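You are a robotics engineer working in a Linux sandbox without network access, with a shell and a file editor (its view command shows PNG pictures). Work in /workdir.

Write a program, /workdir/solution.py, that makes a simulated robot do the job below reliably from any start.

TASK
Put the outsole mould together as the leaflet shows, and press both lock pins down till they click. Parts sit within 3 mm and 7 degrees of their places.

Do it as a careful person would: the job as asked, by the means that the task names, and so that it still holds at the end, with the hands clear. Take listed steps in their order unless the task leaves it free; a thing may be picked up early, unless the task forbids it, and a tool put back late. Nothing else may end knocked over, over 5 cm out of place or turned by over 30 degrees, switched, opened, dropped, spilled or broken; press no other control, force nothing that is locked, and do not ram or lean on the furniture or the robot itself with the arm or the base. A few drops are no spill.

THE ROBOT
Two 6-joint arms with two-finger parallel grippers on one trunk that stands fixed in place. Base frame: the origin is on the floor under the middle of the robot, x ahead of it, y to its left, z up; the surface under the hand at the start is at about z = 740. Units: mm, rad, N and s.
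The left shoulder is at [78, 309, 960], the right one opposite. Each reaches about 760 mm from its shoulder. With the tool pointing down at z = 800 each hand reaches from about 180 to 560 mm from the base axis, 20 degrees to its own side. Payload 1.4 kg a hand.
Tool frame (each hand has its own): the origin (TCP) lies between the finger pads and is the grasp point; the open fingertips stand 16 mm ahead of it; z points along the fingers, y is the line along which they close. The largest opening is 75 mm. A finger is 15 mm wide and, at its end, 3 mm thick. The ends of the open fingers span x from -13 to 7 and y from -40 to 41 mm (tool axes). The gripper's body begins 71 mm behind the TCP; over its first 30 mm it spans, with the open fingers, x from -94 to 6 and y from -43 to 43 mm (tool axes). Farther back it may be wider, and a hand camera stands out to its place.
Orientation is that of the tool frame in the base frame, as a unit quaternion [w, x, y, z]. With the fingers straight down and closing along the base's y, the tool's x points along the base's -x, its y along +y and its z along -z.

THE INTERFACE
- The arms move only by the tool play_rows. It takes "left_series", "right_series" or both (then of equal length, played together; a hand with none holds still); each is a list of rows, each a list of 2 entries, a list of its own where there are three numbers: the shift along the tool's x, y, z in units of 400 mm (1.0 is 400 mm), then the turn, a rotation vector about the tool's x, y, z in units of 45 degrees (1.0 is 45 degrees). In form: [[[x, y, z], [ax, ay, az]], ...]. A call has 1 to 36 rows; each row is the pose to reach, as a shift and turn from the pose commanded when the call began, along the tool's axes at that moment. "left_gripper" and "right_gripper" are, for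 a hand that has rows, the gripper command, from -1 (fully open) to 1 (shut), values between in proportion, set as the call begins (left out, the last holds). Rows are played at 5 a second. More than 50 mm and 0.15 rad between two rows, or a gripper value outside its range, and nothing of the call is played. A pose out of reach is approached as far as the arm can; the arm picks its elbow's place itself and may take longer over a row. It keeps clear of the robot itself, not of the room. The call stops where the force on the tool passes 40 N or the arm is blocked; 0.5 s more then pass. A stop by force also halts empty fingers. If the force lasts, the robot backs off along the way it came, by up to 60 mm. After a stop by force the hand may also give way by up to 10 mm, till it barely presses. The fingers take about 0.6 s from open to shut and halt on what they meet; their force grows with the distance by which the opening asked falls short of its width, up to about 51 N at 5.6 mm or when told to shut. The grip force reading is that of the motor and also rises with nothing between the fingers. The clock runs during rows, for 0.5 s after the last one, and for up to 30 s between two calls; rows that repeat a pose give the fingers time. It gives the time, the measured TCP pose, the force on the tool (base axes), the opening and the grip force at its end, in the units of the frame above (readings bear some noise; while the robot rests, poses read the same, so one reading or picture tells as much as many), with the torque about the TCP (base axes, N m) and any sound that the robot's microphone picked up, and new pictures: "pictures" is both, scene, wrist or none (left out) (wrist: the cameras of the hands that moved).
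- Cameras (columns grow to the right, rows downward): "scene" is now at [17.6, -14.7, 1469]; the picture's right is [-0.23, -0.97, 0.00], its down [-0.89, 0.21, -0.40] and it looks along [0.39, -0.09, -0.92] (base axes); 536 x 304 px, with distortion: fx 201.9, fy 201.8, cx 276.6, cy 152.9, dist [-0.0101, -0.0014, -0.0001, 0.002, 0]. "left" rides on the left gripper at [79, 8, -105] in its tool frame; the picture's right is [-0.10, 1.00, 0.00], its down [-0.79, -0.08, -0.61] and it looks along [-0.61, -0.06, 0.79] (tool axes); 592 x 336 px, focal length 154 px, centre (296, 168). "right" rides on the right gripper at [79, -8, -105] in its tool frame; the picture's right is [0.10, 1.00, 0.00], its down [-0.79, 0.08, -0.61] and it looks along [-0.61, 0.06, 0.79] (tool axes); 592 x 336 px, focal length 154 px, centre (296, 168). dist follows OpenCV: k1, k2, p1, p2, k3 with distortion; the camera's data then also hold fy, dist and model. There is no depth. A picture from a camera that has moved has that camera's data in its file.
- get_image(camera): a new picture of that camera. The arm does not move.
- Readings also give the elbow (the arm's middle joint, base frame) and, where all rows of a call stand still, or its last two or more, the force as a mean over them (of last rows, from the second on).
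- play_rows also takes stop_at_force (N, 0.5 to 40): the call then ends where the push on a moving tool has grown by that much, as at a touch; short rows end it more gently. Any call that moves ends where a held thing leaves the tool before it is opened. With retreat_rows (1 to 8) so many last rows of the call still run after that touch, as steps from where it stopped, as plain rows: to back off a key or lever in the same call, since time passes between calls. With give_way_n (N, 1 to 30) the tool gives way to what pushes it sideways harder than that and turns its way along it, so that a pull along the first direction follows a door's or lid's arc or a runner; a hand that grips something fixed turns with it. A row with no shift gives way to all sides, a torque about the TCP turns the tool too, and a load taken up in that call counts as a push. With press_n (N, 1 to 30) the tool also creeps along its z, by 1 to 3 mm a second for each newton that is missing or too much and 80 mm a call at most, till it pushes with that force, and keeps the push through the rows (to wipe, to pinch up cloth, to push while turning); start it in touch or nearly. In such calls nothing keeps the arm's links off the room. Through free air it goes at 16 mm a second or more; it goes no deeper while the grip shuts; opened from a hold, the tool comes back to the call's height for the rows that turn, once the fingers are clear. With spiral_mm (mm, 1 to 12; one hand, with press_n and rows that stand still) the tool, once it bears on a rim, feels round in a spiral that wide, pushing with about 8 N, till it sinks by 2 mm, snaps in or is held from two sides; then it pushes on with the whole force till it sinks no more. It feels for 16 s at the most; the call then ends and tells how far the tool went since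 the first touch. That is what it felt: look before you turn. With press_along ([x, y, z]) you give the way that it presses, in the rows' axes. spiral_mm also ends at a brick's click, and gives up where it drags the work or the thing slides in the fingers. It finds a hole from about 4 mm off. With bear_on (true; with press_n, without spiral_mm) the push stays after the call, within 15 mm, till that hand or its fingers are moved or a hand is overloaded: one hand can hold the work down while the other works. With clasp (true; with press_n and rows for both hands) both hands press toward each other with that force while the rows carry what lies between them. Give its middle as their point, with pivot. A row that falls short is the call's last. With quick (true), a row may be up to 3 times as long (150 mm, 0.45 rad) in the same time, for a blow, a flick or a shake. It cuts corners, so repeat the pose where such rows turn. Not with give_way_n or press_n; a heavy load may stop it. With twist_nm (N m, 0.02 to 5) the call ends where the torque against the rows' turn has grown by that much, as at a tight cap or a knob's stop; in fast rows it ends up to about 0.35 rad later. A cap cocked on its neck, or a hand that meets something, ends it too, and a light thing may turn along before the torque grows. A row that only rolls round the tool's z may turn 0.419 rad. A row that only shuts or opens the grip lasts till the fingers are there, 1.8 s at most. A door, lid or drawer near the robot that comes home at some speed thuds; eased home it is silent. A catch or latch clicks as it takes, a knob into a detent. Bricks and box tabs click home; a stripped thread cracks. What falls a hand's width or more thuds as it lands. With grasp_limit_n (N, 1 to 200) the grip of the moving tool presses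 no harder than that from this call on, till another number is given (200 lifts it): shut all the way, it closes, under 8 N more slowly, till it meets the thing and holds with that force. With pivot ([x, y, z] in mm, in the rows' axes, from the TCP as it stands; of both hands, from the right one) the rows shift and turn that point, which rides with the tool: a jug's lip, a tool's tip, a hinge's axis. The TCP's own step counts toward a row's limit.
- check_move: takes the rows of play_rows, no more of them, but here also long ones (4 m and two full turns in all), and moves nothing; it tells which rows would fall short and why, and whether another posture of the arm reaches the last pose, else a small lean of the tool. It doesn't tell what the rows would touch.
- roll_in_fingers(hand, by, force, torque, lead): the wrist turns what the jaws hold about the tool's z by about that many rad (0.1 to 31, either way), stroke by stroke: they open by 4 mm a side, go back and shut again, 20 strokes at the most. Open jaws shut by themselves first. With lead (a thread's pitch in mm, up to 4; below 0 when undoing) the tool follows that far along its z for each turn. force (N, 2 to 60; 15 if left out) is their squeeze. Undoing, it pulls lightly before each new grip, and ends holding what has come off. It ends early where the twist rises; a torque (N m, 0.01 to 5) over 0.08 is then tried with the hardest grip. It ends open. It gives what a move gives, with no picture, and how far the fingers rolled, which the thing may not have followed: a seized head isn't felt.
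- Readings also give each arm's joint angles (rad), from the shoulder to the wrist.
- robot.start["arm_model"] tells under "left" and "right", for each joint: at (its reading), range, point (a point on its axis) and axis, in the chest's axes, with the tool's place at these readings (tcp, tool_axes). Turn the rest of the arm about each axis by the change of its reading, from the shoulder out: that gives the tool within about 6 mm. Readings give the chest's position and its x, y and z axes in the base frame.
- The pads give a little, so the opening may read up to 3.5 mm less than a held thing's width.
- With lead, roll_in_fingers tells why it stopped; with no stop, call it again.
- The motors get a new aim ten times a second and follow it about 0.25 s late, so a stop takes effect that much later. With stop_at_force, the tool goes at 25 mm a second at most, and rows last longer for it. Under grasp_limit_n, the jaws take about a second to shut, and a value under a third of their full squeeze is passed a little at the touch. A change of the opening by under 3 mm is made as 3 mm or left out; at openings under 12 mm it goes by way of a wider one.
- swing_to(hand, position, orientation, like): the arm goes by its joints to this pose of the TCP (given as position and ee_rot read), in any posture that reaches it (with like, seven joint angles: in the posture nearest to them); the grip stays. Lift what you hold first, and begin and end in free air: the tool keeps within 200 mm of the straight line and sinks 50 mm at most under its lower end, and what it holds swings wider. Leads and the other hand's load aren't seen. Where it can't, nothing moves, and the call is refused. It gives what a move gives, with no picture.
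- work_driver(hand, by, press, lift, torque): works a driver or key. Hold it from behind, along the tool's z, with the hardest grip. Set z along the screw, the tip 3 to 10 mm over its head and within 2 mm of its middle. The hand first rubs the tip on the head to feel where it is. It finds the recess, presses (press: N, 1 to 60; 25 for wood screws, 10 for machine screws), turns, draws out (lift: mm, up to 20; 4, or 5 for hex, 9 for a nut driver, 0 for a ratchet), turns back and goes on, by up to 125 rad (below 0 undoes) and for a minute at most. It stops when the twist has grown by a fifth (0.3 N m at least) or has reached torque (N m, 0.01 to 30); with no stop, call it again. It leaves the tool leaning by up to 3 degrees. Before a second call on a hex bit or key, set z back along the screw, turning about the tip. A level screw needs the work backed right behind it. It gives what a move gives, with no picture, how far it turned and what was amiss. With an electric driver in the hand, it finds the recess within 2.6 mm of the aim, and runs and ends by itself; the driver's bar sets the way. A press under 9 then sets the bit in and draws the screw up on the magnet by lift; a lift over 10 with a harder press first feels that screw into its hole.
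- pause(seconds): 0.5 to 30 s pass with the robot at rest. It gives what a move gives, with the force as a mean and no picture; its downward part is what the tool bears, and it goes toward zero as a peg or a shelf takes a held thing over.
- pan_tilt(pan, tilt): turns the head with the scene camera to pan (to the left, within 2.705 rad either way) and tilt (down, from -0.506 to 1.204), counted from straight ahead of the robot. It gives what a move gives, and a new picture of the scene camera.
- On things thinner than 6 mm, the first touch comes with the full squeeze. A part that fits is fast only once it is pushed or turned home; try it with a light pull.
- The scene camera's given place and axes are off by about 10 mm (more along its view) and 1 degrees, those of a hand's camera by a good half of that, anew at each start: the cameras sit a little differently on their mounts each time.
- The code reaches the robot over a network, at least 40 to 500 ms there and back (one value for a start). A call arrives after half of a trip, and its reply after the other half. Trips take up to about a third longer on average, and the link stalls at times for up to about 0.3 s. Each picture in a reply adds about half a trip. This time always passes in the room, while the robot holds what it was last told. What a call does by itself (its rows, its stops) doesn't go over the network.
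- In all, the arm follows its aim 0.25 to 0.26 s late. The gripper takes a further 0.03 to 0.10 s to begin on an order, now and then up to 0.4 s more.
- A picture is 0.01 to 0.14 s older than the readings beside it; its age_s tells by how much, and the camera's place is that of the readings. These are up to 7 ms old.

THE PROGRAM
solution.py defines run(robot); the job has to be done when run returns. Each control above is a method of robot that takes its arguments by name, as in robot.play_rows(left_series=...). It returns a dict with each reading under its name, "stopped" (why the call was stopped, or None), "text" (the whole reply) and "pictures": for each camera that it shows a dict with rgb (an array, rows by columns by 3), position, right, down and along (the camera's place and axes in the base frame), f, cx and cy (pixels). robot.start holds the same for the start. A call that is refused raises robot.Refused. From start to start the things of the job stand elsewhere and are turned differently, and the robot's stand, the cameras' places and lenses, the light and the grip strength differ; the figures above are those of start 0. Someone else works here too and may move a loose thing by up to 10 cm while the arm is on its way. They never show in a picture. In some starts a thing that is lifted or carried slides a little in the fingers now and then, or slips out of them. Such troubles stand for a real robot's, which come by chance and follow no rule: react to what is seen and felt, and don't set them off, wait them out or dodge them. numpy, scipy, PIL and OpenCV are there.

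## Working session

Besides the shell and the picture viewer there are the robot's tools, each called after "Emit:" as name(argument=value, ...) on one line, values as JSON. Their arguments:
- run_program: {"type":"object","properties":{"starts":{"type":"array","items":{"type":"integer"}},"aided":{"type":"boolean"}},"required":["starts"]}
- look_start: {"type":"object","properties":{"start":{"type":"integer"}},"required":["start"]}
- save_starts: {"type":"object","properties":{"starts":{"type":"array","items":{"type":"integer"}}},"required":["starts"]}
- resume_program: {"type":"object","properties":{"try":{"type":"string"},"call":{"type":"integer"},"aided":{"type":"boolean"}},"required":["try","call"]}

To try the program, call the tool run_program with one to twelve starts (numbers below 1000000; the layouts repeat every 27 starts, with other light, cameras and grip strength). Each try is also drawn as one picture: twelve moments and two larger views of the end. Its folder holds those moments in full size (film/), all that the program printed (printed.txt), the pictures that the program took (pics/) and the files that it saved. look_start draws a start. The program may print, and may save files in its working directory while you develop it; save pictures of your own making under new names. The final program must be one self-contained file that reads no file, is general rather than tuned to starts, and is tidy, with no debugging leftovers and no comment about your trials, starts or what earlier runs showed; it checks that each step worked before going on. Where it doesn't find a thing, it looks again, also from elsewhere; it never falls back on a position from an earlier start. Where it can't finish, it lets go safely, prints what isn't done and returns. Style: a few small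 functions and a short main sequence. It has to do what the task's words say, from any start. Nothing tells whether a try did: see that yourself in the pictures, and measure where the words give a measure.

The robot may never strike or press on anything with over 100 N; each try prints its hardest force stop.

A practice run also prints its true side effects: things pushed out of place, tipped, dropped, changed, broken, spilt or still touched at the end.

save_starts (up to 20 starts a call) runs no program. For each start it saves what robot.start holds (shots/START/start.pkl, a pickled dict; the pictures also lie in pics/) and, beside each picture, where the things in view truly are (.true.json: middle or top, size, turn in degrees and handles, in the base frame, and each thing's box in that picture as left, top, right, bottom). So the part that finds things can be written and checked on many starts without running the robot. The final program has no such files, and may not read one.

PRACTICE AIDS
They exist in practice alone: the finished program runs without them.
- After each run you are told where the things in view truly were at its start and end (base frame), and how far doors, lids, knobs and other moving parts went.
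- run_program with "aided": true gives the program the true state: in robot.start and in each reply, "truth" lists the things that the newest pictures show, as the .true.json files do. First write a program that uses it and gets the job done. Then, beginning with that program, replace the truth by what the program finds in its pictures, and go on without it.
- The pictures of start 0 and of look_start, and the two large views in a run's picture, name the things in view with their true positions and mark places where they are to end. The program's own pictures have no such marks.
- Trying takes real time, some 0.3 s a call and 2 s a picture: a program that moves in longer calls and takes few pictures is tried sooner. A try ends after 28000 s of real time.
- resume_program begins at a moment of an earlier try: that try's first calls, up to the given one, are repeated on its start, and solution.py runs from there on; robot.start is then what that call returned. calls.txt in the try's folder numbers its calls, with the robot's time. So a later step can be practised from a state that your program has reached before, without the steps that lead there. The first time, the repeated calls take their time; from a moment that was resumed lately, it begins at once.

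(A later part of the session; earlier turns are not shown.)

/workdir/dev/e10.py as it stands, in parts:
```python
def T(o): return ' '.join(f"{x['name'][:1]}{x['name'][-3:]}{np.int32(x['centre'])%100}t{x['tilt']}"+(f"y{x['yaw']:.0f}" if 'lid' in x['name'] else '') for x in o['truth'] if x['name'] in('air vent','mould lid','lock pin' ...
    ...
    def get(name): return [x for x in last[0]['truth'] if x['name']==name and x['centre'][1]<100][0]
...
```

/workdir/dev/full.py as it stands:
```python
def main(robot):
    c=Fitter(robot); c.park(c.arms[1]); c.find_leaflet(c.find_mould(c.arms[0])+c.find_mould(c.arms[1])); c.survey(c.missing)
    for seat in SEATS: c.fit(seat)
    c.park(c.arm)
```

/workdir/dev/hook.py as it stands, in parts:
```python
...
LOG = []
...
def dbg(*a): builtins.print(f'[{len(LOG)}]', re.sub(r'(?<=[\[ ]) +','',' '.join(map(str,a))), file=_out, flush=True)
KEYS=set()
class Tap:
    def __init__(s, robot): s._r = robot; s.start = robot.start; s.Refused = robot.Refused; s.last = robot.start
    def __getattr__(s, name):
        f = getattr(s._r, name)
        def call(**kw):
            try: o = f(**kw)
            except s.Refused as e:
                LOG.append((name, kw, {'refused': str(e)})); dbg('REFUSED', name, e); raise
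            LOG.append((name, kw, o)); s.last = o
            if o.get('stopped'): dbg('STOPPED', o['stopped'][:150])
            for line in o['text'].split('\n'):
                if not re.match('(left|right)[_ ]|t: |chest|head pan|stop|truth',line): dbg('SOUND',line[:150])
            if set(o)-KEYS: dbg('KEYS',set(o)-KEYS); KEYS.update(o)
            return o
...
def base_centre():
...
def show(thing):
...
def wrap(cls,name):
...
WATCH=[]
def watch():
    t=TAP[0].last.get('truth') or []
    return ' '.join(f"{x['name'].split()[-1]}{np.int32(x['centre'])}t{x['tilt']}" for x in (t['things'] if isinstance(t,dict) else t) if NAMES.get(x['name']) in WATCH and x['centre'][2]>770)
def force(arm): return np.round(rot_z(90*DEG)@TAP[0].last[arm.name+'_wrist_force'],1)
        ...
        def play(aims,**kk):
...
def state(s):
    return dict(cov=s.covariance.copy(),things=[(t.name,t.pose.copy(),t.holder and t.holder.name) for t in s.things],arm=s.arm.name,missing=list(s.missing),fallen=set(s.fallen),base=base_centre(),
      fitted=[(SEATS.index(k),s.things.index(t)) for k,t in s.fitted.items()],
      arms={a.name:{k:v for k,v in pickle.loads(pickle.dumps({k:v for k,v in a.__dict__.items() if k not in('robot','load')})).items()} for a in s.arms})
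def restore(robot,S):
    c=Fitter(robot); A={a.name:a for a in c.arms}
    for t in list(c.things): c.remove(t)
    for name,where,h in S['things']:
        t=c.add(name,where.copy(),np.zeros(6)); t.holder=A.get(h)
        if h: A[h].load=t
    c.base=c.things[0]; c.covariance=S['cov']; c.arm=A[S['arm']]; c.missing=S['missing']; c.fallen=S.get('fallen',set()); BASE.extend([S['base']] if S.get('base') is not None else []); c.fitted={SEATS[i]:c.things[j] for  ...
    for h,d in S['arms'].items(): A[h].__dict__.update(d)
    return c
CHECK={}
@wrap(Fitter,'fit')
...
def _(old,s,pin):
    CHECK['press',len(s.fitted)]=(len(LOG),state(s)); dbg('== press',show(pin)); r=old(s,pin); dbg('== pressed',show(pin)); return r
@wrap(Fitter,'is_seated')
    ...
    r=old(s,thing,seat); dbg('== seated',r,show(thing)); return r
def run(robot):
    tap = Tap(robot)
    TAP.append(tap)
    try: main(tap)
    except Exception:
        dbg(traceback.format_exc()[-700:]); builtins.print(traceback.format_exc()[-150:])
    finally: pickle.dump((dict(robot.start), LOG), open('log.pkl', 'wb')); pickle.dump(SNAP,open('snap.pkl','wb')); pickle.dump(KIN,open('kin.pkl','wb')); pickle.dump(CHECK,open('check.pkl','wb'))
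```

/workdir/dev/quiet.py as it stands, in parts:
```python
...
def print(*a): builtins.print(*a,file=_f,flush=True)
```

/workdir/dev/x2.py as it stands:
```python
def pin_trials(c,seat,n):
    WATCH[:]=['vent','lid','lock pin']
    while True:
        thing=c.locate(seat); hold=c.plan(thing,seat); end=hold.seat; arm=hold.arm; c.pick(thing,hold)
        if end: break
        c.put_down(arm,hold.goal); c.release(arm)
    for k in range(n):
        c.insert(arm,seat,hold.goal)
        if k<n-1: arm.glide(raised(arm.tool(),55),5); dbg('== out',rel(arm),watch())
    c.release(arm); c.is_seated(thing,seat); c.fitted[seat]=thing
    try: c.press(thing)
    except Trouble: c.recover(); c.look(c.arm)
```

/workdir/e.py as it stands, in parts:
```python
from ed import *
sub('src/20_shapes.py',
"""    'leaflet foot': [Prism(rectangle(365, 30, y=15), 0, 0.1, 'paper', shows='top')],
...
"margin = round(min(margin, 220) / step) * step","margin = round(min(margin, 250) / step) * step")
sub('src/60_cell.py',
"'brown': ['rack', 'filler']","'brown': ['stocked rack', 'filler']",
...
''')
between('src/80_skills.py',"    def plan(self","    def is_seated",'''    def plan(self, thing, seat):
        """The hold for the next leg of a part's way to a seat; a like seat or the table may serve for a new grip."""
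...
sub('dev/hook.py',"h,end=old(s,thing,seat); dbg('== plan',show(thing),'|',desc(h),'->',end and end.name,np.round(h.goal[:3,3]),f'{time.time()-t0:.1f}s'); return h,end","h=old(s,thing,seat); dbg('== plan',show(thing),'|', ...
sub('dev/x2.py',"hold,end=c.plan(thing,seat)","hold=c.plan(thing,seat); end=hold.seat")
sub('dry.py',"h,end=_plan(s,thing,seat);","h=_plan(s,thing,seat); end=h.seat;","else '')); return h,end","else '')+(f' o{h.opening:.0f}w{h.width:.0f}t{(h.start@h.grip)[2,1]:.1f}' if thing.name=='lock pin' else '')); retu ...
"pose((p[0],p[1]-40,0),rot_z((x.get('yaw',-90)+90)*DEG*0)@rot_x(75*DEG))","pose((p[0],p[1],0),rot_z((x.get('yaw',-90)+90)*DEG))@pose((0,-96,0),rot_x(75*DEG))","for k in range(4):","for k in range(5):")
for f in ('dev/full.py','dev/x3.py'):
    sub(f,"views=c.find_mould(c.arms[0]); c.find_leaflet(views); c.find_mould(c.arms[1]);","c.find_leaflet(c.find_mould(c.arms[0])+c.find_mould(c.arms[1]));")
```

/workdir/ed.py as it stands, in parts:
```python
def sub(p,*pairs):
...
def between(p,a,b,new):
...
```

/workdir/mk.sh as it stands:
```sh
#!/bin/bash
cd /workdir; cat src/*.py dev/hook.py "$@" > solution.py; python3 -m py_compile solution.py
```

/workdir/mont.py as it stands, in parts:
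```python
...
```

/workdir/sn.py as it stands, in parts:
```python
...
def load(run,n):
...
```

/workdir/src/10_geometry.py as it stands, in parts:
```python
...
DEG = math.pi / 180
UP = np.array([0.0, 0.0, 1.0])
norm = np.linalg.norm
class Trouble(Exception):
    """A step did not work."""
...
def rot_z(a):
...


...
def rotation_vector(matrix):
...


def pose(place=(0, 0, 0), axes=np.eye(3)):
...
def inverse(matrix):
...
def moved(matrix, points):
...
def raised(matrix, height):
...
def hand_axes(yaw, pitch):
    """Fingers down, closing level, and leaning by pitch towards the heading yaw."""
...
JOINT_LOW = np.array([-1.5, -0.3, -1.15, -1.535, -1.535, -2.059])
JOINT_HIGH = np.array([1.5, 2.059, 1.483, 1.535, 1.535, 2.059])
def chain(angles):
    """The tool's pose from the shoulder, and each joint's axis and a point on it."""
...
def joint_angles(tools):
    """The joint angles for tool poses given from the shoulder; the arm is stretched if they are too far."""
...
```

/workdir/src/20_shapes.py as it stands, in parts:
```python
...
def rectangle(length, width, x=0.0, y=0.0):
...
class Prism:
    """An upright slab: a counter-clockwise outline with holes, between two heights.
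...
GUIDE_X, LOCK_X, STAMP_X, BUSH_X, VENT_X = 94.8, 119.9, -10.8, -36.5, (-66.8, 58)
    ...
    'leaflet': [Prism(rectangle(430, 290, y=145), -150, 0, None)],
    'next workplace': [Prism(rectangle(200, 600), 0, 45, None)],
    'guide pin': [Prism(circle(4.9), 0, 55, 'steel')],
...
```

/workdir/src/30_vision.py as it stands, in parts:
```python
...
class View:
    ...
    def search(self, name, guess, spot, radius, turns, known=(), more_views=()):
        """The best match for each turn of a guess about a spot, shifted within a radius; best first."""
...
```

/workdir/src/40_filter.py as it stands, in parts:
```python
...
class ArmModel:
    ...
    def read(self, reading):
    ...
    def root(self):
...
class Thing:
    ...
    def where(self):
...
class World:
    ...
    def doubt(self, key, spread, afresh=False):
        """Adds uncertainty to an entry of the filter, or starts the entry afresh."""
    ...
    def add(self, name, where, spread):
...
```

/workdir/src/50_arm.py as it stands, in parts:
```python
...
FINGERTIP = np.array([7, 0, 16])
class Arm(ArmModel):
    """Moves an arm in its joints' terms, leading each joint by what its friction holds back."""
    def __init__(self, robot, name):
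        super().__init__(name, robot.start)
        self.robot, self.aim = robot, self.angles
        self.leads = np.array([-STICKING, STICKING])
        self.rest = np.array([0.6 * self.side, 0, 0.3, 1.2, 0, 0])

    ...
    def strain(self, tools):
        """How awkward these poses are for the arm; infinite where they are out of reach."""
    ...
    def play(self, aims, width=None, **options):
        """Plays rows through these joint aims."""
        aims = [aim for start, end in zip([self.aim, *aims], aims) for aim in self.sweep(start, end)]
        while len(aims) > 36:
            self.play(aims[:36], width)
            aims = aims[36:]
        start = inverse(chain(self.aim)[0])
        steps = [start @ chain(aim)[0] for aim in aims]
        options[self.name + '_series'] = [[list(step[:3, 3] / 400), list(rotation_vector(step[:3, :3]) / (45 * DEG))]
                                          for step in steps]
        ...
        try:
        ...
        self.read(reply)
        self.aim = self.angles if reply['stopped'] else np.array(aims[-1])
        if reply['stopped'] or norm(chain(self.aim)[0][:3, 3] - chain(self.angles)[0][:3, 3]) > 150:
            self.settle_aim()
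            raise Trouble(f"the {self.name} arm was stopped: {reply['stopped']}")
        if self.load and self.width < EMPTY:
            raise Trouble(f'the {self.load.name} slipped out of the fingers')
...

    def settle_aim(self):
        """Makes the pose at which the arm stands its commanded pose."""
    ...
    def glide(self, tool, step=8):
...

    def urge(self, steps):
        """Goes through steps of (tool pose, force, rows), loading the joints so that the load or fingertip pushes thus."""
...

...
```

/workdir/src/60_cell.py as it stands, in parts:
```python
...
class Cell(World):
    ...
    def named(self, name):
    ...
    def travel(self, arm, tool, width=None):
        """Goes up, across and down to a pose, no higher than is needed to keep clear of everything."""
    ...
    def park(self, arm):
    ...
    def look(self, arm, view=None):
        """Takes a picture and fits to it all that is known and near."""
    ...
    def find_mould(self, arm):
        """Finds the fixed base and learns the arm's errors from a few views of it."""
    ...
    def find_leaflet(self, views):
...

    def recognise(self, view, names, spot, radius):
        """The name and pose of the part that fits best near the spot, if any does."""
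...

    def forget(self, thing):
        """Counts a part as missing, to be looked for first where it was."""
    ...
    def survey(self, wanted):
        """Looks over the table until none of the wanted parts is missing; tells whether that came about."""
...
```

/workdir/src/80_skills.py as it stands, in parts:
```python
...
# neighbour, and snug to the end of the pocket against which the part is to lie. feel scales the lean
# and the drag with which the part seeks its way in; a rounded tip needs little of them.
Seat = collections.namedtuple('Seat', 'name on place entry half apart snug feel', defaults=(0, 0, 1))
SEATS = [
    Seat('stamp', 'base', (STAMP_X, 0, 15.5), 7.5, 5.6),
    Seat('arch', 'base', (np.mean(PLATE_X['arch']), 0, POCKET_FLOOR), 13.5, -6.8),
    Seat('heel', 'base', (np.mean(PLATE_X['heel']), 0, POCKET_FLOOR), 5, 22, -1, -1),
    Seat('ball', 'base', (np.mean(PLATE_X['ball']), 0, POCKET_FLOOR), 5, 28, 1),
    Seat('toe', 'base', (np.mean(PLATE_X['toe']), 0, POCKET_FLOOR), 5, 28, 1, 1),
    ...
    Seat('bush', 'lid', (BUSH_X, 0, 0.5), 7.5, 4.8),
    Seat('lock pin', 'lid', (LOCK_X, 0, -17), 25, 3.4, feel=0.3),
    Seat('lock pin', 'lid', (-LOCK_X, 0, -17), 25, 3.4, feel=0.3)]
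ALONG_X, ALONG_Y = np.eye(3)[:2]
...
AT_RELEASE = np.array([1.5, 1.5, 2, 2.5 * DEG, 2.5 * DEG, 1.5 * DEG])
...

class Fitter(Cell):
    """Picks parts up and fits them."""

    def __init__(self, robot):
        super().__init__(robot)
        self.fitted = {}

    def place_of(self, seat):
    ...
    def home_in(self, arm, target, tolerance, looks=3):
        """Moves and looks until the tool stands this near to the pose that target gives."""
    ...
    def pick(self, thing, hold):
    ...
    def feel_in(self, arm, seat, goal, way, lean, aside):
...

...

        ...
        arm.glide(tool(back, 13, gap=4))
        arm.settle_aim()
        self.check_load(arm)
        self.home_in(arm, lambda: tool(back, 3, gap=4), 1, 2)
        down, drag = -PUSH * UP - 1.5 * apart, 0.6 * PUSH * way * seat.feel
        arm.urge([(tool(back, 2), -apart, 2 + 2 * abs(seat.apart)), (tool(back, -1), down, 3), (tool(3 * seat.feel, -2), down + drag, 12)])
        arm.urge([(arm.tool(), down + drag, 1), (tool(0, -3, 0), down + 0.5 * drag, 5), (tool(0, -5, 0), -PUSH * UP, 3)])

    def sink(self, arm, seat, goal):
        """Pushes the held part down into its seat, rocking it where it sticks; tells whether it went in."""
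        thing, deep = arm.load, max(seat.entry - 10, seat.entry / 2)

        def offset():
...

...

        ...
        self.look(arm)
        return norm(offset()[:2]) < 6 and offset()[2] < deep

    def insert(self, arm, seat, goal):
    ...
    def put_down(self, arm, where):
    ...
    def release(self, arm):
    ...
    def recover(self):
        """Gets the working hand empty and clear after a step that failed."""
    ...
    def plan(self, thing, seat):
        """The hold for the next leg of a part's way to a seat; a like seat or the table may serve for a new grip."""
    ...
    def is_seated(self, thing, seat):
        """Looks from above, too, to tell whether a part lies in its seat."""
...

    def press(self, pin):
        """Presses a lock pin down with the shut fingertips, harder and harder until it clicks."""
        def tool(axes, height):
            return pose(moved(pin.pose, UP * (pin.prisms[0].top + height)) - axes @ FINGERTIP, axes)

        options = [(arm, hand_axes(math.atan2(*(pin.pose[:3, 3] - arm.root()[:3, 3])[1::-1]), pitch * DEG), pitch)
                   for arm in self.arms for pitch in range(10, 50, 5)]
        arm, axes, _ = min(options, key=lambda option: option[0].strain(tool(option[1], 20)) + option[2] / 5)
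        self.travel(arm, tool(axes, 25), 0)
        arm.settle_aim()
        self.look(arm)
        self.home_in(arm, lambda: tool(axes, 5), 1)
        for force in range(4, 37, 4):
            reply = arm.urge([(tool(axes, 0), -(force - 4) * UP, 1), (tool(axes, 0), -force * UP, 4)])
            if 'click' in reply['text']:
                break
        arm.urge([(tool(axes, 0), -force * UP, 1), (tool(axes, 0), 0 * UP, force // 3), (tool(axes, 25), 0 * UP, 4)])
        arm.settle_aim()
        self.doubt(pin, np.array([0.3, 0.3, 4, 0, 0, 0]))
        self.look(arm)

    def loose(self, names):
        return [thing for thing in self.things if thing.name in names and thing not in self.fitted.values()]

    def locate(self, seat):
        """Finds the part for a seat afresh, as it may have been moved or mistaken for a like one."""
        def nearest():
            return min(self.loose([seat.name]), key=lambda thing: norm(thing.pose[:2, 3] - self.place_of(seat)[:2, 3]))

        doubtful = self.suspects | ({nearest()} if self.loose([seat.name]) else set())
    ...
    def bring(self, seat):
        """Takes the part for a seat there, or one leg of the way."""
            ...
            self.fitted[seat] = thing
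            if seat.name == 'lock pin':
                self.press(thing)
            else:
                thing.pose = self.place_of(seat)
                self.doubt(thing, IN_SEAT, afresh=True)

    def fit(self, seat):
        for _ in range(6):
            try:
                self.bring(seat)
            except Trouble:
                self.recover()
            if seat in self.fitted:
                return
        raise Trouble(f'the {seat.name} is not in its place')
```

```bash
cd /workdir && grep -v KEYS runs/039_start2/out.txt | cut -c1-220 | tail -33
```

```text
[19] side [93.3 85.4 56.8] [-3 2 0] mlid[97 11 5]t0y-91 aent[96 52 0]t0 gpin[96 16 80]t3 lpin[96 91 15]t1
[20] side [93.9 84.8 57.5] [-3 3 1] mlid[97 11 5]t0y-91 aent[96 52 0]t0 gpin[96 16 80]t2 lpin[97 90 15]t1
[21] side [94.1 84.8 57.4] [-4 2 0] mlid[97 11 5]t0y-91 aent[96 52 0]t0 gpin[97 16 80]t1 lpin[97 90 15]t1
[22] down [94.5 84.8 55.4] [-4 2 2] mlid[97 10 5]t0y-90 aent[97 52 0]t0 gpin[97 16 80]t0 lpin[97 90 14]t1
[23] down [95.1 85.8 54.2] [-6 3 3] mlid[97 10 5]t0y-90 aent[97 52 0]t0 gpin[97 16 80]t0 lpin[97 90 13]t1
[24] down [94.9 85.5 54. ] [-3 2 4] mlid[97 10 5]t0y-90 aent[97 52 0]t0 gpin[97 16 80]t0 lpin[97 90 13]t1
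[25] down [94.6 84.8 52.5] [-3 3 5] mlid[97 10 5]t0y-90 aent[97 52 0]t0 gpin[97 16 80]t0 lpin[97 90 11]t1
[26] down [94.9 85.1 50.9] [-4 3 5] mlid[97 10 5]t0y-90 aent[97 52 0]t0 gpin[97 16 80]t0 lpin[97 90 10]t1
[27] down [94.6 84.8 48.1] [-1 0 3] mlid[97 10 5]t0y-90 aent[97 52 0]t0 gpin[97 16 80]t0 lpin[97 90 7]t1
[28] down [94.7 85.7 46.6] [-3 3 5] mlid[97 10 5]t0y-90 aent[97 52 0]t0 gpin[97 16 80]t0 lpin[97 90 5]t1
[29] down [94.7 85. 45.7] [-4 3 7] mlid[97 10 5]t0y-90 aent[97 52 0]t0 gpin[97 16 80]t0 lpin[97 90 5]t1
[30] down [95.5 85. 45.1] [-4 2 8] mlid[97 10 5]t0y-90 aent[97 52 0]t0 gpin[97 16 80]t0 lpin[98 90 4]t2
[31] down [95.8 83.5 45. ] [-5 3 7] mlid[97 9 5]t0y-90 aent[97 51 0]t0 gpin[97 16 80]t0 lpin[98 89 4]t3
[32] down [96.1 84. 45. ] [-2 3 6] mlid[97 9 5]t0y-90 aent[97 51 0]t0 gpin[97 16 80]t0 lpin[98 89 4]t4
[33] down [95.7 82.9 44.7] [-4 2 8] mlid[97 9 5]t0y-90 aent[97 51 0]t0 gpin[97 16 80]t0 lpin[98 89 4]t4
[34] down [96. 82.8 44.5] [-4 2 8] mlid[97 9 5]t0y-90 aent[97 51 0]t0 gpin[97 16 80]t1 lpin[98 89 4]t5
[35] down [96.2 83.4 44.3] [-3 3 8] mlid[97 9 5]t0y-90 aent[97 51 0]t0 gpin[97 16 80]t1 lpin[98 89 4]t5
[36] up [95.4 82.1 44.8] [-2 2 2] mlid[97 9 5]t0y-90 aent[97 51 0]t0 gpin[97 16 80]t1 lpin[98 89 4]t5
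[37] up [95.5 82.3 45.2] [-1 0 1] mlid[97 9 5]t0y-90 aent[97 51 0]t0 gpin[97 16 80]t1 lpin[98 89 4]t5
[38] up [96. 82.8 45.6] [0 -1 0] mlid[97 9 5]t0y-90 aent[97 51 0]t0 gpin[97 16 80]t1 lpin[98 89 4]t5
[39] up [96.4 82.9 45.9] [2 -1 -2] mlid[97 9 5]t0y-90 aent[97 51 0]t0 gpin[97 16 80]t1 lpin[98 89 4]t5
[40] up [95.3 83.7 46.5] [3 -2 -4] mlid[97 9 5]t0y-90 aent[97 51 0]t0 gpin[97 16 80]t1 lpin[98 89 4]t4
[41] up [94. 84.8 46.9] [5 -2 -5] mlid[97 9 5]t0y-90 aent[97 51 0]t0 gpin[97 16 80]t1 lpin[97 90 4]t2
[42] up [92.7 85.8 47.5] [4 -4 -6] mlid[97 9 5]t0y-90 aent[97 51 0]t0 gpin[97 16 80]t0 lpin[96 91 4]t1
[43] up [93.1 86.2 48.9] [5 -3 -8] mlid[97 9 5]t0y-90 aent[97 51 0]t0 gpin[97 16 80]t0 lpin[96 91 5]t1
[44] up [91.6 86.6 60.7] [1 -1 -3] mlid[97 10 5]t0y-91 aent[96 51 0]t0 gpin[97 16 80]t1 lpin[95 91 18]t1
[45] up [90.4 86.9 62. ] [2 0 -4] mlid[96 11 5]t0y-91 aent[95 52 0]t0 gpin[96 16 80]t3 lpin[94 92 19]t1
[46] up [90.2 87. 66.8] [1 0 -3] mlid[96 11 5]t0y-91 aent[95 53 0]t0 gpin[96 16 80]t3 lpin[94 92 24]t1
[47] up [89.5 88.6 70.5] [0 0 -1] mlid[96 11 5]t0y-91 aent[95 53 0]t0 gpin[96 16 80]t3 lpin[92 93 28]t1
[48] up [88.1 89.7 73.9] [-1 1 -1] mlid[96 11 5]t0y-91 aent[95 53 0]t0 gpin[96 16 80]t3 lpin[90 95 31]t1
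[49] up [87.5 90.3 75.9] [0 0 -2] mlid[96 11 5]t0y-91 aent[95 53 0]t0 gpin[96 16 80]t3 lpin[89 95 33]t2
[50] up [87.1 89.9 81. ] [-1 0 -3] mlid[96 11 5]t0y-91 aent[95 53 0]t0 gpin[96 16 80]t3 lpin[89 95 38]t2
[51] up [87.1 90.6 86.4] [0 1 -2] mlid[96 11 5]t0y-91 aent[95 53 0]t0 gpin[96 16 80]t3 lpin[89 95 44]t2
```

```bash
cd /workdir && cat > dev/e11.py <<'E'
def main(robot):
    arm=Arm(robot,'left'); R=[]
    start=inverse(chain(arm.aim)[0])
    for swing in (-70,-45,-20,0,40):
      for z in (757,840):
        for pitch in (-50,-25,0,15,35,55):
          for rel in (0,-60,60):
            if z>800 and rel: continue
            tools=[pose(rot_z(swing*DEG)@(r,0,z-960),hand_axes((swing+rel)*DEG,pitch*DEG)) for r in range(440,130,-10)]
            Q=joint_angles(np.array(tools)); ok=((Q>JOINT_LOW)&(Q<JOINT_HIGH)).all(1)
            tools=[t for t,k in zip(tools,ok) if k]
            if not tools: continue
            steps=[start@t for t in tools]
            try: o=robot.check_move(left_series=[[list(s[:3,3]/400),list(rotation_vector(s[:3,:3])/(45*DEG))] for s in steps])
            except robot.Refused as e: o={'text':str(e)}
            R.append((swing,z,pitch,rel,np.array(tools),o['text']))
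    pickle.dump(R,open('body.pkl','wb'))
E
sed -i "s/if not re.match('(left|right)\[_ \]|t: |chest|head pan|stop|truth',line): dbg/if name!='check_move' and not re.match('(left|right)_|t: |chest|head pan|stop|truth',line): dbg/" dev/hook.py; ./mk.sh dev/e11.py
```

```text
(no output)
```

Emit:
run_program(starts=[2])

```text
start 2: the program ran to its end; ended at 20 s after 119 calls; force stops 0; side effects: none; picture: runs/040_start2/film.png
truly, at the start (base frame, mm): heel tread plate middle [327.0, -238.0, 752.0], turned 88.0 degrees; arch tread plate middle [425.0, -214.0, 747.0], turned -75.0 degrees; ball tread plate middle [515.0, -224.0, 747.0], turned 112.0 degrees; toe tread plate middle [489.0, -101.0, 747.0], turned -133.0 degrees; size stamp middle [595.0, -74.0, 750.0], turned 149.0 degrees; heel filler middle [609.0, -196.0, 745.0], turned -7.0 degrees; mould frame middle [377.0, 0.0, 751.0], turned 79.0 degrees; mould lid middle [478.0, 348.0, 755.0], turned 1.0 degrees; guide pin middle [567.0, 435.0, 782.0], turned -90.0 degrees; air vent middle [353.0, 435.0, 776.0], turned -90.0 degrees; air vent middle [319.0, 435.0, 776.0], turned -90.0 degrees; pouring bush middle [393.0, 435.0, 779.0], turned -90.0 degrees; lock pin middle [274.0, 246.0, 750.0], turned 136.0 degrees; lock pin middle [550.0, 280.0, 750.0], turned 58.0 degrees; mould leaflet middle [731.0, 49.0, 873.0], turned -90.0 degrees
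truly, at the end (base frame, mm): heel tread plate middle [327.0, -238.0, 752.0], turned 88.0 degrees; arch tread plate middle [425.0, -214.0, 747.0], turned -75.0 degrees; ball tread plate middle [515.0, -224.0, 747.0], turned 112.0 degrees; toe tread plate middle [489.0, -101.0, 747.0], turned -133.0 degrees; size stamp middle [595.0, -74.0, 750.0], turned 149.0 degrees; heel filler middle [609.0, -196.0, 745.0], turned -7.0 degrees; mould frame middle [377.0, 0.0, 751.0], turned 79.0 degrees; mould lid middle [478.0, 348.0, 755.0], turned 1.0 degrees; guide pin middle [567.0, 435.0, 782.0], turned -90.0 degrees; air vent middle [353.0, 435.0, 776.0], turned -90.0 degrees; air vent middle [319.0, 435.0, 776.0], turned -90.0 degrees; pouring bush middle [393.0, 435.0, 779.0], turned -90.0 degrees; lock pin middle [274.0, 246.0, 750.0], turned 136.0 degrees; lock pin middle [550.0, 280.0, 750.0], turned 58.0 degrees; mould leaflet middle [731.0, 49.0, 873.0], turned -90.0 degrees
```

```bash
cd /workdir && python3 - <<'E'
import pickle,glob
R=pickle.load(open(sorted(glob.glob('runs/*/body.pkl'))[-1],'rb'))
print(len(R))
for r in R[60:66]: print(r[:4],len(r[4]),r[5][:500])
E
```

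```text
119
(-20, 757, 35, -60) 31 left hand would fall short: row 27, 28, 29, 30, 31 (row 27: the arm would meet the robot's body; short by 5.0 mm and 0.0 rad; no clear posture reaches the last pose from here)
(-20, 757, 35, 60) 31 left hand would fall short: row 21, 22, 23, 24, 25, 26, 27, 28, 29, 30, 31 (row 21: the arm would meet the robot's body; short by 9.0 mm and 0.0 rad; no clear posture reaches the last pose from here)
(-20, 757, 55, 0) 17 every row is in reach
(-20, 757, 55, -60) 30 left hand would fall short: row 27, 28, 29, 30 (row 27: the arm would meet the robot's body; short by 6.0 mm and 0.0 rad; no clear posture reaches the last pose from here)
(-20, 757, 55, 60) 30 left hand would fall short: row 24, 25, 26, 27, 28, 29, 30 (row 24: the arm would meet the robot's body; short by 11.0 mm and 0.0 rad; no clear posture reaches the last pose from here)
(-20, 840, -50, 0) 8 left hand would fall short: row 8 (row 8: the arm would meet the robot's body; short by 4.0 mm and 0.0 rad; no clear posture reaches the last pose from here; it does with the tool turned by [-0.157, 0.052, 0.192] rad about the base axes)
```

```bash
cd /workdir && cat > t25.py <<'E'
from core import *
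import re
R=pickle.load(open('runs/040_start2/body.pkl','rb'))
for swing,z,pitch,rel,tools,text in R:
    m=re.search(r'short: row (\d+)',text)
    if not m: continue
    k=int(m[1])-1; T=tools[k]; q=joint_angles(T); piv=chain(q)[2]+(60,300,960); cam=moved(T,(79,8,-105))+(60,300,960)
    print(swing,z,pitch,rel,'r',round(norm(T[:2,3])),'cam',np.int32(cam),'w4',np.int32(piv[3]),'w5',np.int32(piv[4]),'q',np.round(q[1:4],2),re.search(r'\(row \d+: (.{25})',text)[1][-9:],re.search(r'short by (\S+)',text)[1]) if rel==0 or swing in(0,-45) else 0
E
cat core.py | head -20; python3 t25.py
```

```text
import glob,pickle,sys,time
for f in sorted(glob.glob('/workdir/src/*.py')): exec(compile(open(f).read(),f,'exec'))
from mont import mont
np.set_printoptions(precision=2,suppress=True,linewidth=190)
def drawview(world,view,things,scale=2,gain=1.3,meas=False):
    im=cv2.resize(np.clip(view.rgb[...,::-1]*gain,0,255).astype(np.uint8),None,fx=scale,fy=scale,interpolation=cv2.INTER_CUBIC)
    for t in things:
        rows,tones=world.visible_edges(view,t) if t else world.finger_edges(view)
        if not len(rows): continue
        px=view.pixels(rows[:,0]); r,n,o,c,s=world.measure(view,t,world.covariance,0)
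        for (x,y),oo,cc in zip(px,o,c):
            cv2.circle(im,(int(((x+.5)*scale-.5)*16),int(((y+.5)*scale-.5)*16)),12,(0,255,0) if cc>.3 and abs(oo)<1 else (0,0,255),-1,cv2.LINE_AA,4)
    return im
def robot2world(B): return pose((0,0,-740),rot_z(90*DEG))@pose((-B[0],-B[1]-12,0))
-70 757 -50 0 r 250 cam [163  39 885] w4 [ 218 -134  877] w5 [198 -81 830] q [ 1.25 -0.31  1.49] et the ro 99.0
-70 757 -25 0 r 380 cam [188 -28 885] w4 [ 238 -189  956] w5 [ 227 -160  889] q [ 1.34 -0.85  1.51] et the ro 57.0
-70 757 0 0 r 440 cam [190 -36 862] w4 [ 225 -154  997] w5 [ 225 -154  923] q [ 1.05 -0.44  0.95] et the ro 41.0
-70 757 15 0 r 440 cam [182 -13 837] w4 [ 203  -94 1000] w5 [ 210 -112  929] q [0.81 0.02 0.47] et the ro 56.0
-70 757 35 0 r 440 cam [175   6 797] w4 [175 -17 979] w5 [190 -57 918] q [ 0.63  0.48 -0.15] et the ro 98.0
-70 757 55 0 r 440 cam [173  12 752] w4 [151  47 930] w5 [172  -9 888] q [ 0.66  0.8  -0.85] et the ro 153.0
-70 840 -50 0 r 210 cam [149  77 968] w4 [204 -96 960] w5 [185 -43 913] q [0.91 0.02 1.51] et the ro 91.0
-70 840 -25 0 r 340 cam [174   8 968] w4 [ 224 -152 1039] w5 [ 213 -123  972] q [ 0.98 -0.46  1.49] et the ro 57.0
-70 840 0 0 r 440 cam [190 -36 945] w4 [ 225 -154 1080] w5 [ 225 -154 1006] q [ 0.95 -0.57  1.19] et the ro 3.0
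-70 840 15 0 r 440 cam [182 -13 920] w4 [ 203  -94 1083] w5 [ 210 -112 1012] q [ 0.66 -0.08  0.73] et the ro 7.0
-70 840 35 0 r 440 cam [175   6 880] w4 [ 175  -17 1062] w5 [ 190  -57 1001] q [0.42 0.4  0.14] et the ro 15.0
-70 840 55 0 r 440 cam [173  12 835] w4 [ 151   47 1013] w5 [172  -9 971] q [ 0.34  0.78 -0.51] et the ro 56.0
-45 757 -50 0 r 170 cam [206 164 885] w4 [330  29 877] w5 [290  69 830] q [1.05 0.2  1.19] et the ro 4.0
-45 757 -50 -60 r 240 cam [229  99 885] w4 [208 -67 883] w5 [189 -20 830] q [1.06 0.13 1.14] et the ro 11.0
-45 757 -25 0 r 190 cam [180 190 885] w4 [294  65 956] w5 [272  87 889] q [0.69 0.52 0.8 ] et the ro 4.0
-45 757 -25 -60 r 250 cam [251 147 885] w4 [219  -4 959] w5 [208  16 889] q [0.71 0.46 0.74] et the ro 13.0
-45 757 -25 60 r 150 cam [137 194 885] w4 [297 213 958] w5 [272 222 889] q [0.52 0.88 0.54] et the ro 5.0
-45 757 0 0 r 210 cam [158 213 862] w4 [239 120 997] w5 [239 120 923] q [0.36 0.86 0.35] et the ro 6.0
-45 757 0 -60 r 260 cam [272 190 862] w4 [232  73 997] w5 [232  73 923] q [0.44 0.72 0.41] et the ro 6.0
-45 757 0 60 r 170 cam [101 167 862] w4 [222 191 997] w5 [222 191 923] q [0.21 1.1  0.26] et the ro 8.0
-45 757 15 0 r 270 cam [183 187 837] w4 [ 236  123 1000] w5 [250 109 929] q [0.34 0.87 0.1 ] et the ro 8.0
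-45 757 15 -60 r 250 cam [271 221 837] w4 [ 229  130 1002] w5 [236 123 929] q [0.31 0.91 0.22] et the ro 9.0
-45 757 15 60 r 320 cam [184  54 837] w4 [ 278   80 1002] w5 [285  73 929] q [0.49 0.6  0.34] et the ro 8.0
-45 757 35 0 r 290 cam [182 188 797] w4 [193 166 979] w5 [223 136 918] q [ 0.29  1.14 -0.47] et the ro 12.0
-45 757 35 -60 r 240 cam [269 248 797] w4 [232 195 991] w5 [245 187 918] q [0.26 1.08 0.04] et the ro 9.0
-45 757 35 60 r 350 cam [184  27 797] w4 [239  51 990] w5 [250  37 918] q [0.52 0.63 0.18] et the ro 12.0
-45 757 55 -60 r 230 cam [264 262 752] w4 [249 245 962] w5 [251 244 888] q [0.4  1.11 0.03] et the ro 5.0
-45 757 55 60 r 320 cam [157  47 752] w4 [171  61 960] w5 [179  45 888] q [ 0.53  0.83 -0.03] et the ro 7.0
-45 840 -50 0 r 200 cam [228 143 968] w4 [351   8 960] w5 [311  48 913] q [0.88 0.08 1.48] et the ro 5.0
-45 840 -25 0 r 190 cam [180 190 968] w4 [ 294   65 1039] w5 [272  87 972] q [0.45 0.47 1.09] et the ro 12.0
-45 840 0 0 r 190 cam [144 227 945] w4 [ 225  134 1080] w5 [ 225  134 1006] q [0.03 0.82 0.72] et the ro 9.0
-45 840 15 0 r 200 cam [133 237 920] w4 [ 187  172 1083] w5 [ 201  158 1012] q [-0.2   1.01  0.5 ] et the ro 6.0
-45 840 55 0 r 300 cam [184 186 835] w4 [ 150  209 1013] w5 [193 166 971] q [-0.13  1.34 -0.6 ] et the ro 10.0
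-20 757 0 0 r 140 cam [120 286 862] w4 [232 237 997] w5 [232 237 923] q [0.17 1.15 0.25] et the ro 8.0
-20 757 15 0 r 230 cam [181 264 837] w4 [ 257  228 1000] w5 [275 221 929] q [0.23 1.04 0.04] et the ro 11.0
-20 757 35 0 r 260 cam [189 261 797] w4 [208 245 979] w5 [248 231 918] q [ 0.22  1.27 -0.52] et the ro 5.0
-20 840 -50 0 r 140 cam [222 249 968] w4 [391 179 960] w5 [337 198 913] q [0.72 0.41 1.31] et the ro 4.0
-20 840 0 0 r 160 cam [138 279 945] w4 [ 251  230 1080] w5 [ 251  230 1006] q [-0.09  0.93  0.73] et the ro 9.0
-20 840 15 0 r 190 cam [144 277 920] w4 [ 220  241 1083] w5 [ 238  235 1012] q [-0.25  1.04  0.52] et the ro 4.0
0 757 -25 -60 r 140 cam [193 327 885] w4 [279 192 958] w5 [255 204 889] q [0.5  0.91 0.52] et the ro 10.0
0 757 -25 60 r 140 cam [179 280 885] w4 [279 407 958] w5 [255 395 889] q [0.5  0.91 0.52] et the ro 10.0
0 757 0 0 r 140 cam [121 308 862] w4 [244 300 997] w5 [243 300 923] q [0.17 1.15 0.25] et the ro 6.0
0 757 0 -60 r 150 cam [177 372 862] w4 [232 261 997] w5 [232 261 923] q [0.15 1.18 0.24] et the ro 12.0
0 757 0 60 r 150 cam [163 235 862] w4 [232 338 997] w5 [232 338 923] q [0.15 1.18 0.24] et the ro 11.0
0 757 15 0 r 230 cam [186 308 837] w4 [ 270  300 1000] w5 [289 300 929] q [0.23 1.04 0.04] et the ro 4.0
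0 757 15 -60 r 160 cam [175 393 837] w4 [ 209  300 1002] w5 [219 300 929] q [0.03 1.28 0.13] et the ro 10.0
0 757 15 60 r 180 cam [181 214 837] w4 [ 229  299 1002] w5 [239 299 929] q [0.1  1.2  0.14] et the ro 6.0
0 757 35 0 r 250 cam [185 308 797] w4 [208 300 979] w5 [250 300 918] q [ 0.19  1.31 -0.54] et the ro 9.0
0 757 35 -60 r 170 cam [174 412 797] w4 [192 348 991] w5 [200 351 918] q [0.08 1.32 0.05] et the ro 12.0
0 757 35 60 r 190 cam [180 195 797] w4 [209 251 991] w5 [220 248 918] q [0.13 1.26 0.03] et the ro 9.0
0 757 55 -60 r 180 cam [181 417 752] w4 [195 404 961] w5 [184 396 888] q [0.36 1.22 0.18] et the ro 5.0
0 757 55 60 r 180 cam [167 190 752] w4 [195 195 961] w5 [184 203 888] q [0.36 1.22 0.18] et the ro 9.0
0 840 0 0 r 160 cam [141 308 945] w4 [ 264  300 1080] w5 [ 264  300 1006] q [-0.09  0.93  0.73] et the ro 9.0
0 840 15 0 r 180 cam [136 308 920] w4 [ 220  300 1083] w5 [ 239  300 1012] q [-0.29  1.07  0.53] et the ro 13.0
40 757 -25 0 r 140 cam [141 378 885] w4 [275 480 956] w5 [251 460 889] q [0.58 0.75 0.67] et the ro 11.0
40 757 0 0 r 160 cam [116 358 862] w4 [216 431 997] w5 [216 431 923] q [0.23 1.07 0.27] et the ro 11.0
40 757 15 0 r 270 cam [182 413 837] w4 [ 251  460 1000] w5 [266 473 929] q [0.34 0.87 0.1 ] et the ro 12.0
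40 757 35 0 r 300 cam [188 418 797] w4 [211 427 979] w5 [244 454 918] q [ 0.31  1.1  -0.45] et the ro 7.0
40 840 -50 0 r 170 cam [207 434 968] w4 [352 545 960] w5 [309 509 913] q [0.8  0.26 1.39] et the ro 11.0
40 840 -25 0 r 170 cam [164 397 968] w4 [ 298  500 1039] w5 [274 480 972] q [0.39 0.56 1.05] et the ro 8.0
40 840 0 0 r 160 cam [116 358 945] w4 [ 216  431 1080] w5 [ 216  431 1006] q [-0.09  0.93  0.73] et the ro 10.0
40 840 15 0 r 180 cam [113 355 920] w4 [ 182  403 1083] w5 [ 197  415 1012] q [-0.29  1.07  0.53] et the ro 12.0
40 840 55 0 r 300 cam [184 414 835] w4 [ 158  382 1013] w5 [204 421 971] q [-0.13  1.34 -0.6 ] et the ro 12.0
```

```bash
cd /workdir && cat ed.py && python3 - <<'E'
from ed import *
sub('src/50_arm.py','''        self.aim = self.angles if reply['stopped'] else np.array(aims[-1])
        if reply['stopped'] or norm(chain(self.aim)[0][:3, 3] - chain(self.angles)[0][:3, 3]) > 150:
            self.settle_aim()
            raise Trouble(f"the {self.name} arm was stopped: {reply['stopped']}")
''','''        self.heard += str(reply.get('heard', ''))
        self.aim = self.angles if reply['stopped'] else np.array(aims[-1])
        if reply['stopped'] or 'out of reach' in reply['text']:
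            self.settle_aim()
            raise Trouble(f"the {self.name} arm fell short: {reply['stopped'] or 'out of reach'}")
''')
sub('src/50_arm.py','''        self.robot, self.aim = robot, self.angles
''','''        self.robot, self.aim, self.heard = robot, self.angles, ''
''')
sub('src/50_arm.py','''    def urge(self, steps):''','''    def creep(self, tool, point, tolerance):
        """Brings a point of the hand level with its place in a tool pose, against whatever drags at it."""
        self.glide(tool, 2)
        for _ in range(10):
            if norm((moved(tool, point) - moved(self.tool(), point))[:2]) < tolerance:
                break
            self.play([self.aim + self.nearest(tool) - self.angles] * 2)

    def urge(self, steps):''')
sub('src/20_shapes.py','''    'next workplace':''','''    'robot': [Prism(rectangle(40, 1100, x=148), 0, 1000, None)],
    'next workplace':''')
sub('src/60_cell.py','''    def recognise(self, view''','''    def get_ready(self):
        """Finds the mould with each hand, what stands in the way, and the parts."""
        right, left = self.arms
        self.park(left)
        views = self.find_mould(right)
        self.add('robot', right.root() @ inverse(right.shoulder), np.zeros(6))
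        self.find_leaflet(views + self.find_mould(left))
        self.survey(self.missing)

    def recognise(self, view''')
S='src/80_skills.py'
sub(S,'''# and the drag with which the part seeks its way in; a rounded tip needs little of them.
Seat = collections.namedtuple('Seat', 'name on place entry half apart snug feel', defaults=(0, 0, 1))''','''# and the drag with which the part seeks its way in; a rounded tip needs little of them. A lock pin's
# place is where it first catches, and it is centred when it is still short mm above that.
Seat = collections.namedtuple('Seat', 'name on place entry half apart snug feel short', defaults=(0, 0, 1, 0))''')
sub(S,'''    Seat('lock pin', 'lid', (LOCK_X, 0, -17), 25, 3.4, feel=0.3),
    Seat('lock pin', 'lid', (-LOCK_X, 0, -17), 25, 3.4, feel=0.3)]''','''    Seat('lock pin', 'lid', (LOCK_X, 0, -16), 24, 3.4, feel=0.3, short=14),
    Seat('lock pin', 'lid', (-LOCK_X, 0, -16), 24, 3.4, feel=0.3, short=14)]
LOCKED_TIP = 16''')
sub(S,'''        thing, deep = arm.load, max(seat.entry - 10, seat.entry / 2)
''','''        thing, goal, depth = arm.load, raised(goal, seat.short), seat.entry - seat.short
''')
sub(S,'''        return norm(offset()[:2]) < 6 and offset()[2] < deep
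''','''        return norm(offset()[:2]) < 6 and offset()[2] < max(depth - 10, depth / 2)

    def catch(self, arm, goal):
        """Feels for the middle of the lid's play with the held lock pin, and lowers the pin there till it catches.

        A pin that catches off centre jerks the lid, which throws the vents out.
        """
        pin = arm.load

        def tool(spot, height):
            return pose((*spot[:2], goal[2, 3] + height), goal[:3, :3]) @ inverse(pin.pose)

        for _ in range(3):
            middle = pin.where()[:3, 3]
            for way in (ALONG_X, ALONG_Y):
                ends = []
                for side in (way, -way):
                    arm.urge([(tool(middle + 4 * side, 9), 2 * side, 5), (tool(middle + 4 * side, 9), 2 * side, 1)])
                    ends.append(moved(pin.where(), 7 * UP))
                middle += way * (np.mean(ends, 0) - middle)
            arm.creep(tool(middle, 7), moved(pin.pose, 7 * UP), 0.4)
            arm.glide(tool(middle, -1), 2)
            arm.urge([(tool(middle, -2), -2 * UP, 4)])
            arm.settle_aim()
            if pin.where()[2, 3] > goal[2, 3] - 5:
                break
            arm.glide(tool(middle, 9))
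''')
sub(S,'''                    arm.settle_aim()
                return
''','''                    arm.settle_aim()
                if seat.short:
                    self.catch(arm, goal)
                return
''')
between(S,"    def press(self, pin):","    def loose(self",'''    def press(self, pin):
        """Presses a lock pin with the shut fingertips, harder and harder; tells whether it is home."""
        def tool(axes, tip):
            top = moved(pin.pose, UP * pin.prisms[0].top)
            return pose((*top[:2], tip + pin.prisms[0].top) - axes @ FINGERTIP, axes)

        options = [(arm, hand_axes(math.atan2(*(pin.pose[:3, 3] - arm.root()[:3, 3])[1::-1]), pitch * DEG), pitch)
                   for arm in self.arms for pitch in range(10, 50, 5)]
        arm, axes, _ = min(options, key=lambda option: option[0].strain(tool(option[1], 50)) + option[2] / 5)
        self.travel(arm, tool(axes, pin.pose[2, 3] + 20), 0)
        arm.settle_aim()
        self.look(arm)
        self.home_in(arm, lambda: tool(axes, pin.pose[2, 3] + 5), 1)
        arm.heard, home, force = '', tool(axes, LOCKED_TIP + 4), 0
        with contextlib.suppress(Trouble):
            arm.urge([(home, 0 * UP, 8)])
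            while force < 50 and not clicked(arm.heard):
                arm.urge([(home, -force * UP, 1), (home, -(force + 5) * UP, 5)])
                force += 5
            arm.urge([(home, -force * UP, 1), (home, 0 * UP, 1 + force // 3)])
        arm.settle_aim()
        arm.glide(tool(axes, 55))
        if clicked(arm.heard):
            pin.pose = raised(pin.pose, LOCKED_TIP - pin.pose[2, 3])
        self.doubt(pin, np.array([0.5, 0.5, 4, 0.02, 0.02, 0]))
        self.look(arm)
        return clicked(arm.heard) or pin.pose[2, 3] < LOCKED_TIP + 2

''')
sub(S,'''class Fitter(Cell):''','''def clicked(sounds):
    return 'snap' in sounds or 'click' in sounds


class Fitter(Cell):''')
sub(S,'''        self.fitted = {}
''','''        self.fitted, self.locked = {}, set()
''')
sub(S,'''            if seat.name == 'lock pin':
                self.press(thing)
            else:
''','''            if seat.name != 'lock pin':
''')
between(S,"    def fit(self, seat):","@@@",'') if 0 else None
s=open(S).read(); s=s[:s.index("    def fit(self, seat):")]+'''    def fit(self, seat):
        for _ in range(8):
            try:
                self.bring(seat)
            except Trouble:
                self.recover()
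            if seat in self.fitted:
                return
        raise Trouble(f'the {seat.name} is not in its place')

    def mend(self):
        """Looks whether the parts in the lid are still there, and puts back any that was shaken out."""
        for seat in SEATS:
            if seat.on == 'lid' and seat.name != 'lock pin':
                thing = self.fitted[seat]
                self.doubt(thing, AT_RELEASE)
                if not (self.is_seated(thing, seat) or self.is_seated(thing, seat)):
                    self.fallen.add(thing.name)
                    self.forget(self.fitted.pop(seat))
                    self.fit(seat)

    def lock(self, seat):
        for _ in range(3):
            try:
                if self.press(self.fitted[seat]):
                    return self.locked.add(seat)
            except Trouble:
                self.recover()
        raise Trouble('a lock pin does not click')
'''
open(S,'w').write(s)
open('src/90_main.py','w').write('''

# ---------------------------------------------------------------- the job

LOCKS = [seat for seat in SEATS if seat.name == 'lock pin']


def assemble(cell):
    cell.get_ready()
    for seat in SEATS:
        cell.fit(seat)
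    cell.mend()
    for seat in LOCKS:
        cell.lock(seat)
    cell.mend()


def run(robot):
    cell = Fitter(robot)
    try:
        assemble(cell)
    except Trouble as trouble:
        unfitted = [seat.name for seat in SEATS if seat not in cell.fitted]
        print(f'Not finished, as {trouble}. Not in place: {", ".join(unfitted) or "nothing"}. '
              f'Lock pins not pressed home: {len(LOCKS) - len(cell.locked)}.')
        with contextlib.suppress(Trouble):
            cell.recover()
    with contextlib.suppress(Trouble):
        cell.park(cell.arm)
''')
sub('dev/hook.py','''def run(robot):''','''real_run=run
@wrap(Fitter,'catch')
def _(old,s,arm,goal):
    W=WATCH[:]; WATCH[:]=['vent','guide pin','lock pin']; dbg('== catch'); old(s,arm,goal); dbg('== caught',rel(arm),watch()); WATCH[:]=W
@wrap(Arm,'creep')
def _(old,s,tool,point,tol):
    n=len(LOG); old(s,tool,point,tol); dbg('  creep',len(LOG)-n,np.round(moved(s.tool(),point)-moved(tool,point),1),force(s),watch())
@wrap(Fitter,'mend')
def _(old,s):
    CHECK['mend',len(s.locked)]=(len(LOG),state(s)); dbg('===== mend'); old(s)
def run(robot):''')
sub('dev/hook.py',"CHECK['press',len(s.fitted)]","CHECK['press',len(s.locked)]")
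sub('dev/hook.py',"dbg('== pressed',show(pin))","dbg('== pressed',r,show(pin))")
sub('dev/hook.py',"    c.base=c.things[0];","    c.locked={SEATS[i] for i in S.get('locked',())}\n    c.base=c.things[0];")
sub('dev/hook.py',"fitted=[(SEATS.index(k)","locked=[SEATS.index(k) for k in s.locked],fitted=[(SEATS.index(k)")
sub('dev/hook.py',"    for h,d in S['arms'].items(): A[h].__dict__.update(d)\n","    for h,d in S['arms'].items(): A[h].__dict__.update(d)\n    if not c.named('robot'): c.add('robot',c.arms[0].root()@inverse(c.arms[0].shoulder),np.zeros(6))\n")
sub('dev/hook.py',"and x['centre'][2]>770)","and x['centre'][2]>770 and norm(x['centre'][:2]-base_centre()[:2])<130)")
open('dev/full.py','w').write('main=real_run\n')
open('dev/x2.py','w').write('''def pin_trials(c,seat,n):
    while True:
        thing=c.locate(seat); hold=c.plan(thing,seat); end=hold.seat; arm=hold.arm; c.pick(thing,hold)
        if end: break
        c.put_down(arm,hold.goal); c.release(arm)
    for k in range(n):
        c.insert(arm,seat,hold.goal)
        if k<n-1:
            T=arm.tool(); arm.urge([(raised(T,10),8*UP,8)]); arm.settle_aim(); arm.glide(raised(T,45),5); dbg('== out',rel(arm))
    c.release(arm); c.is_seated(thing,seat); c.fitted[seat]=thing
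''')
E
python3 - <<'E'
import pickle
st,L=pickle.load(open('/workdir/runs/032_start2/log.pkl','rb')); print(repr(L[99][2]['heard']))
E
X=dev/x2.py python3 res.py 031_start2 13 "[pin_trials(c,s,4) for s in LOCKS]; c.mend(); [c.lock(s) for s in LOCKS]; c.mend(); c.park(c.arm)"
```

```text
def sub(p,*pairs):
    p='/workdir/'+p; s=open(p).read()
    for a,b in zip(pairs[::2],pairs[1::2]):
        assert a in s,(p,a); s=s.replace(a,b)
    open(p,'w').write(s)
def between(p,a,b,new):
    p='/workdir/'+p; s=open(p).read(); i=s.index(a); j=s.index(b,i) if b else len(s); open(p,'w').write(s[:i]+new+s[j:])
'snap'
resume 031_start2 at call 323
```

Emit:
resume_program(try="031_start2", call=323, aided=true)

```text
start 2: the program ran to its end; ended at 1245 s after 298 calls; force stops 0; side effects: md lock1 is still touched; picture: runs/041_start2/film.png
truly, at the start (base frame, mm): heel tread plate middle [327.0, -238.0, 752.0], turned 88.0 degrees; arch tread plate middle [425.0, -214.0, 747.0], turned -75.0 degrees; ball tread plate middle [515.0, -224.0, 747.0], turned 112.0 degrees; toe tread plate middle [489.0, -101.0, 747.0], turned -133.0 degrees; size stamp middle [595.0, -74.0, 750.0], turned 149.0 degrees; heel filler middle [609.0, -196.0, 745.0], turned -7.0 degrees; mould frame middle [377.0, 0.0, 751.0], turned 79.0 degrees; mould lid middle [478.0, 348.0, 755.0], turned 1.0 degrees; guide pin middle [567.0, 435.0, 782.0], turned -90.0 degrees; air vent middle [353.0, 435.0, 776.0], turned -90.0 degrees; air vent middle [319.0, 435.0, 776.0], turned -90.0 degrees; pouring bush middle [393.0, 435.0, 779.0], turned -90.0 degrees; lock pin middle [274.0, 246.0, 750.0], turned 136.0 degrees; lock pin middle [550.0, 280.0, 750.0], turned 58.0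 degrees; mould leaflet middle [731.0, 49.0, 873.0], turned -90.0 degrees
truly, at the end (base frame, mm): heel tread plate middle [327.0, -238.0, 752.0], turned 88.0 degrees; arch tread plate middle [425.0, -214.0, 747.0], turned -75.0 degrees; ball tread plate middle [515.0, -224.0, 747.0], turned 112.0 degrees; toe tread plate middle [489.0, -101.0, 747.0], turned -133.0 degrees; size stamp middle [595.0, -74.0, 750.0], turned 149.0 degrees; heel filler middle [609.0, -196.0, 745.0], turned -7.0 degrees; mould frame middle [497.0, 109.0, 779.0], turned -90.0 degrees; mould lid middle [496.0, 109.0, 805.0], turned -90.0 degrees; guide pin middle [497.0, 204.0, 780.0], turned -123.0 degrees; air vent middle [508.0, 62.0, 805.0], turned -25.0 degrees; guide pin middle [497.0, 16.0, 780.0], turned -124.0 degrees; air vent middle [496.0, 175.0, 800.0], turned -122.0 degrees; pouring bush middle [497.0, 145.0, 803.0], turned -119.0 degrees; lock pin middle [497.0, -9.0, 805.0], turned 124.0 degrees; lock pin middle [468.0, 237.0, 838.0], turned 152.0 degrees; mould leaflet middle [731.0, 49.0, 873.0], turned -90.0 degrees
^^^^^
  File "solution.py", line 1560, in insert
    raise Trouble(f'the {seat.name} does not go in')
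<run_path>.Trouble: the lock pin does not go in
```

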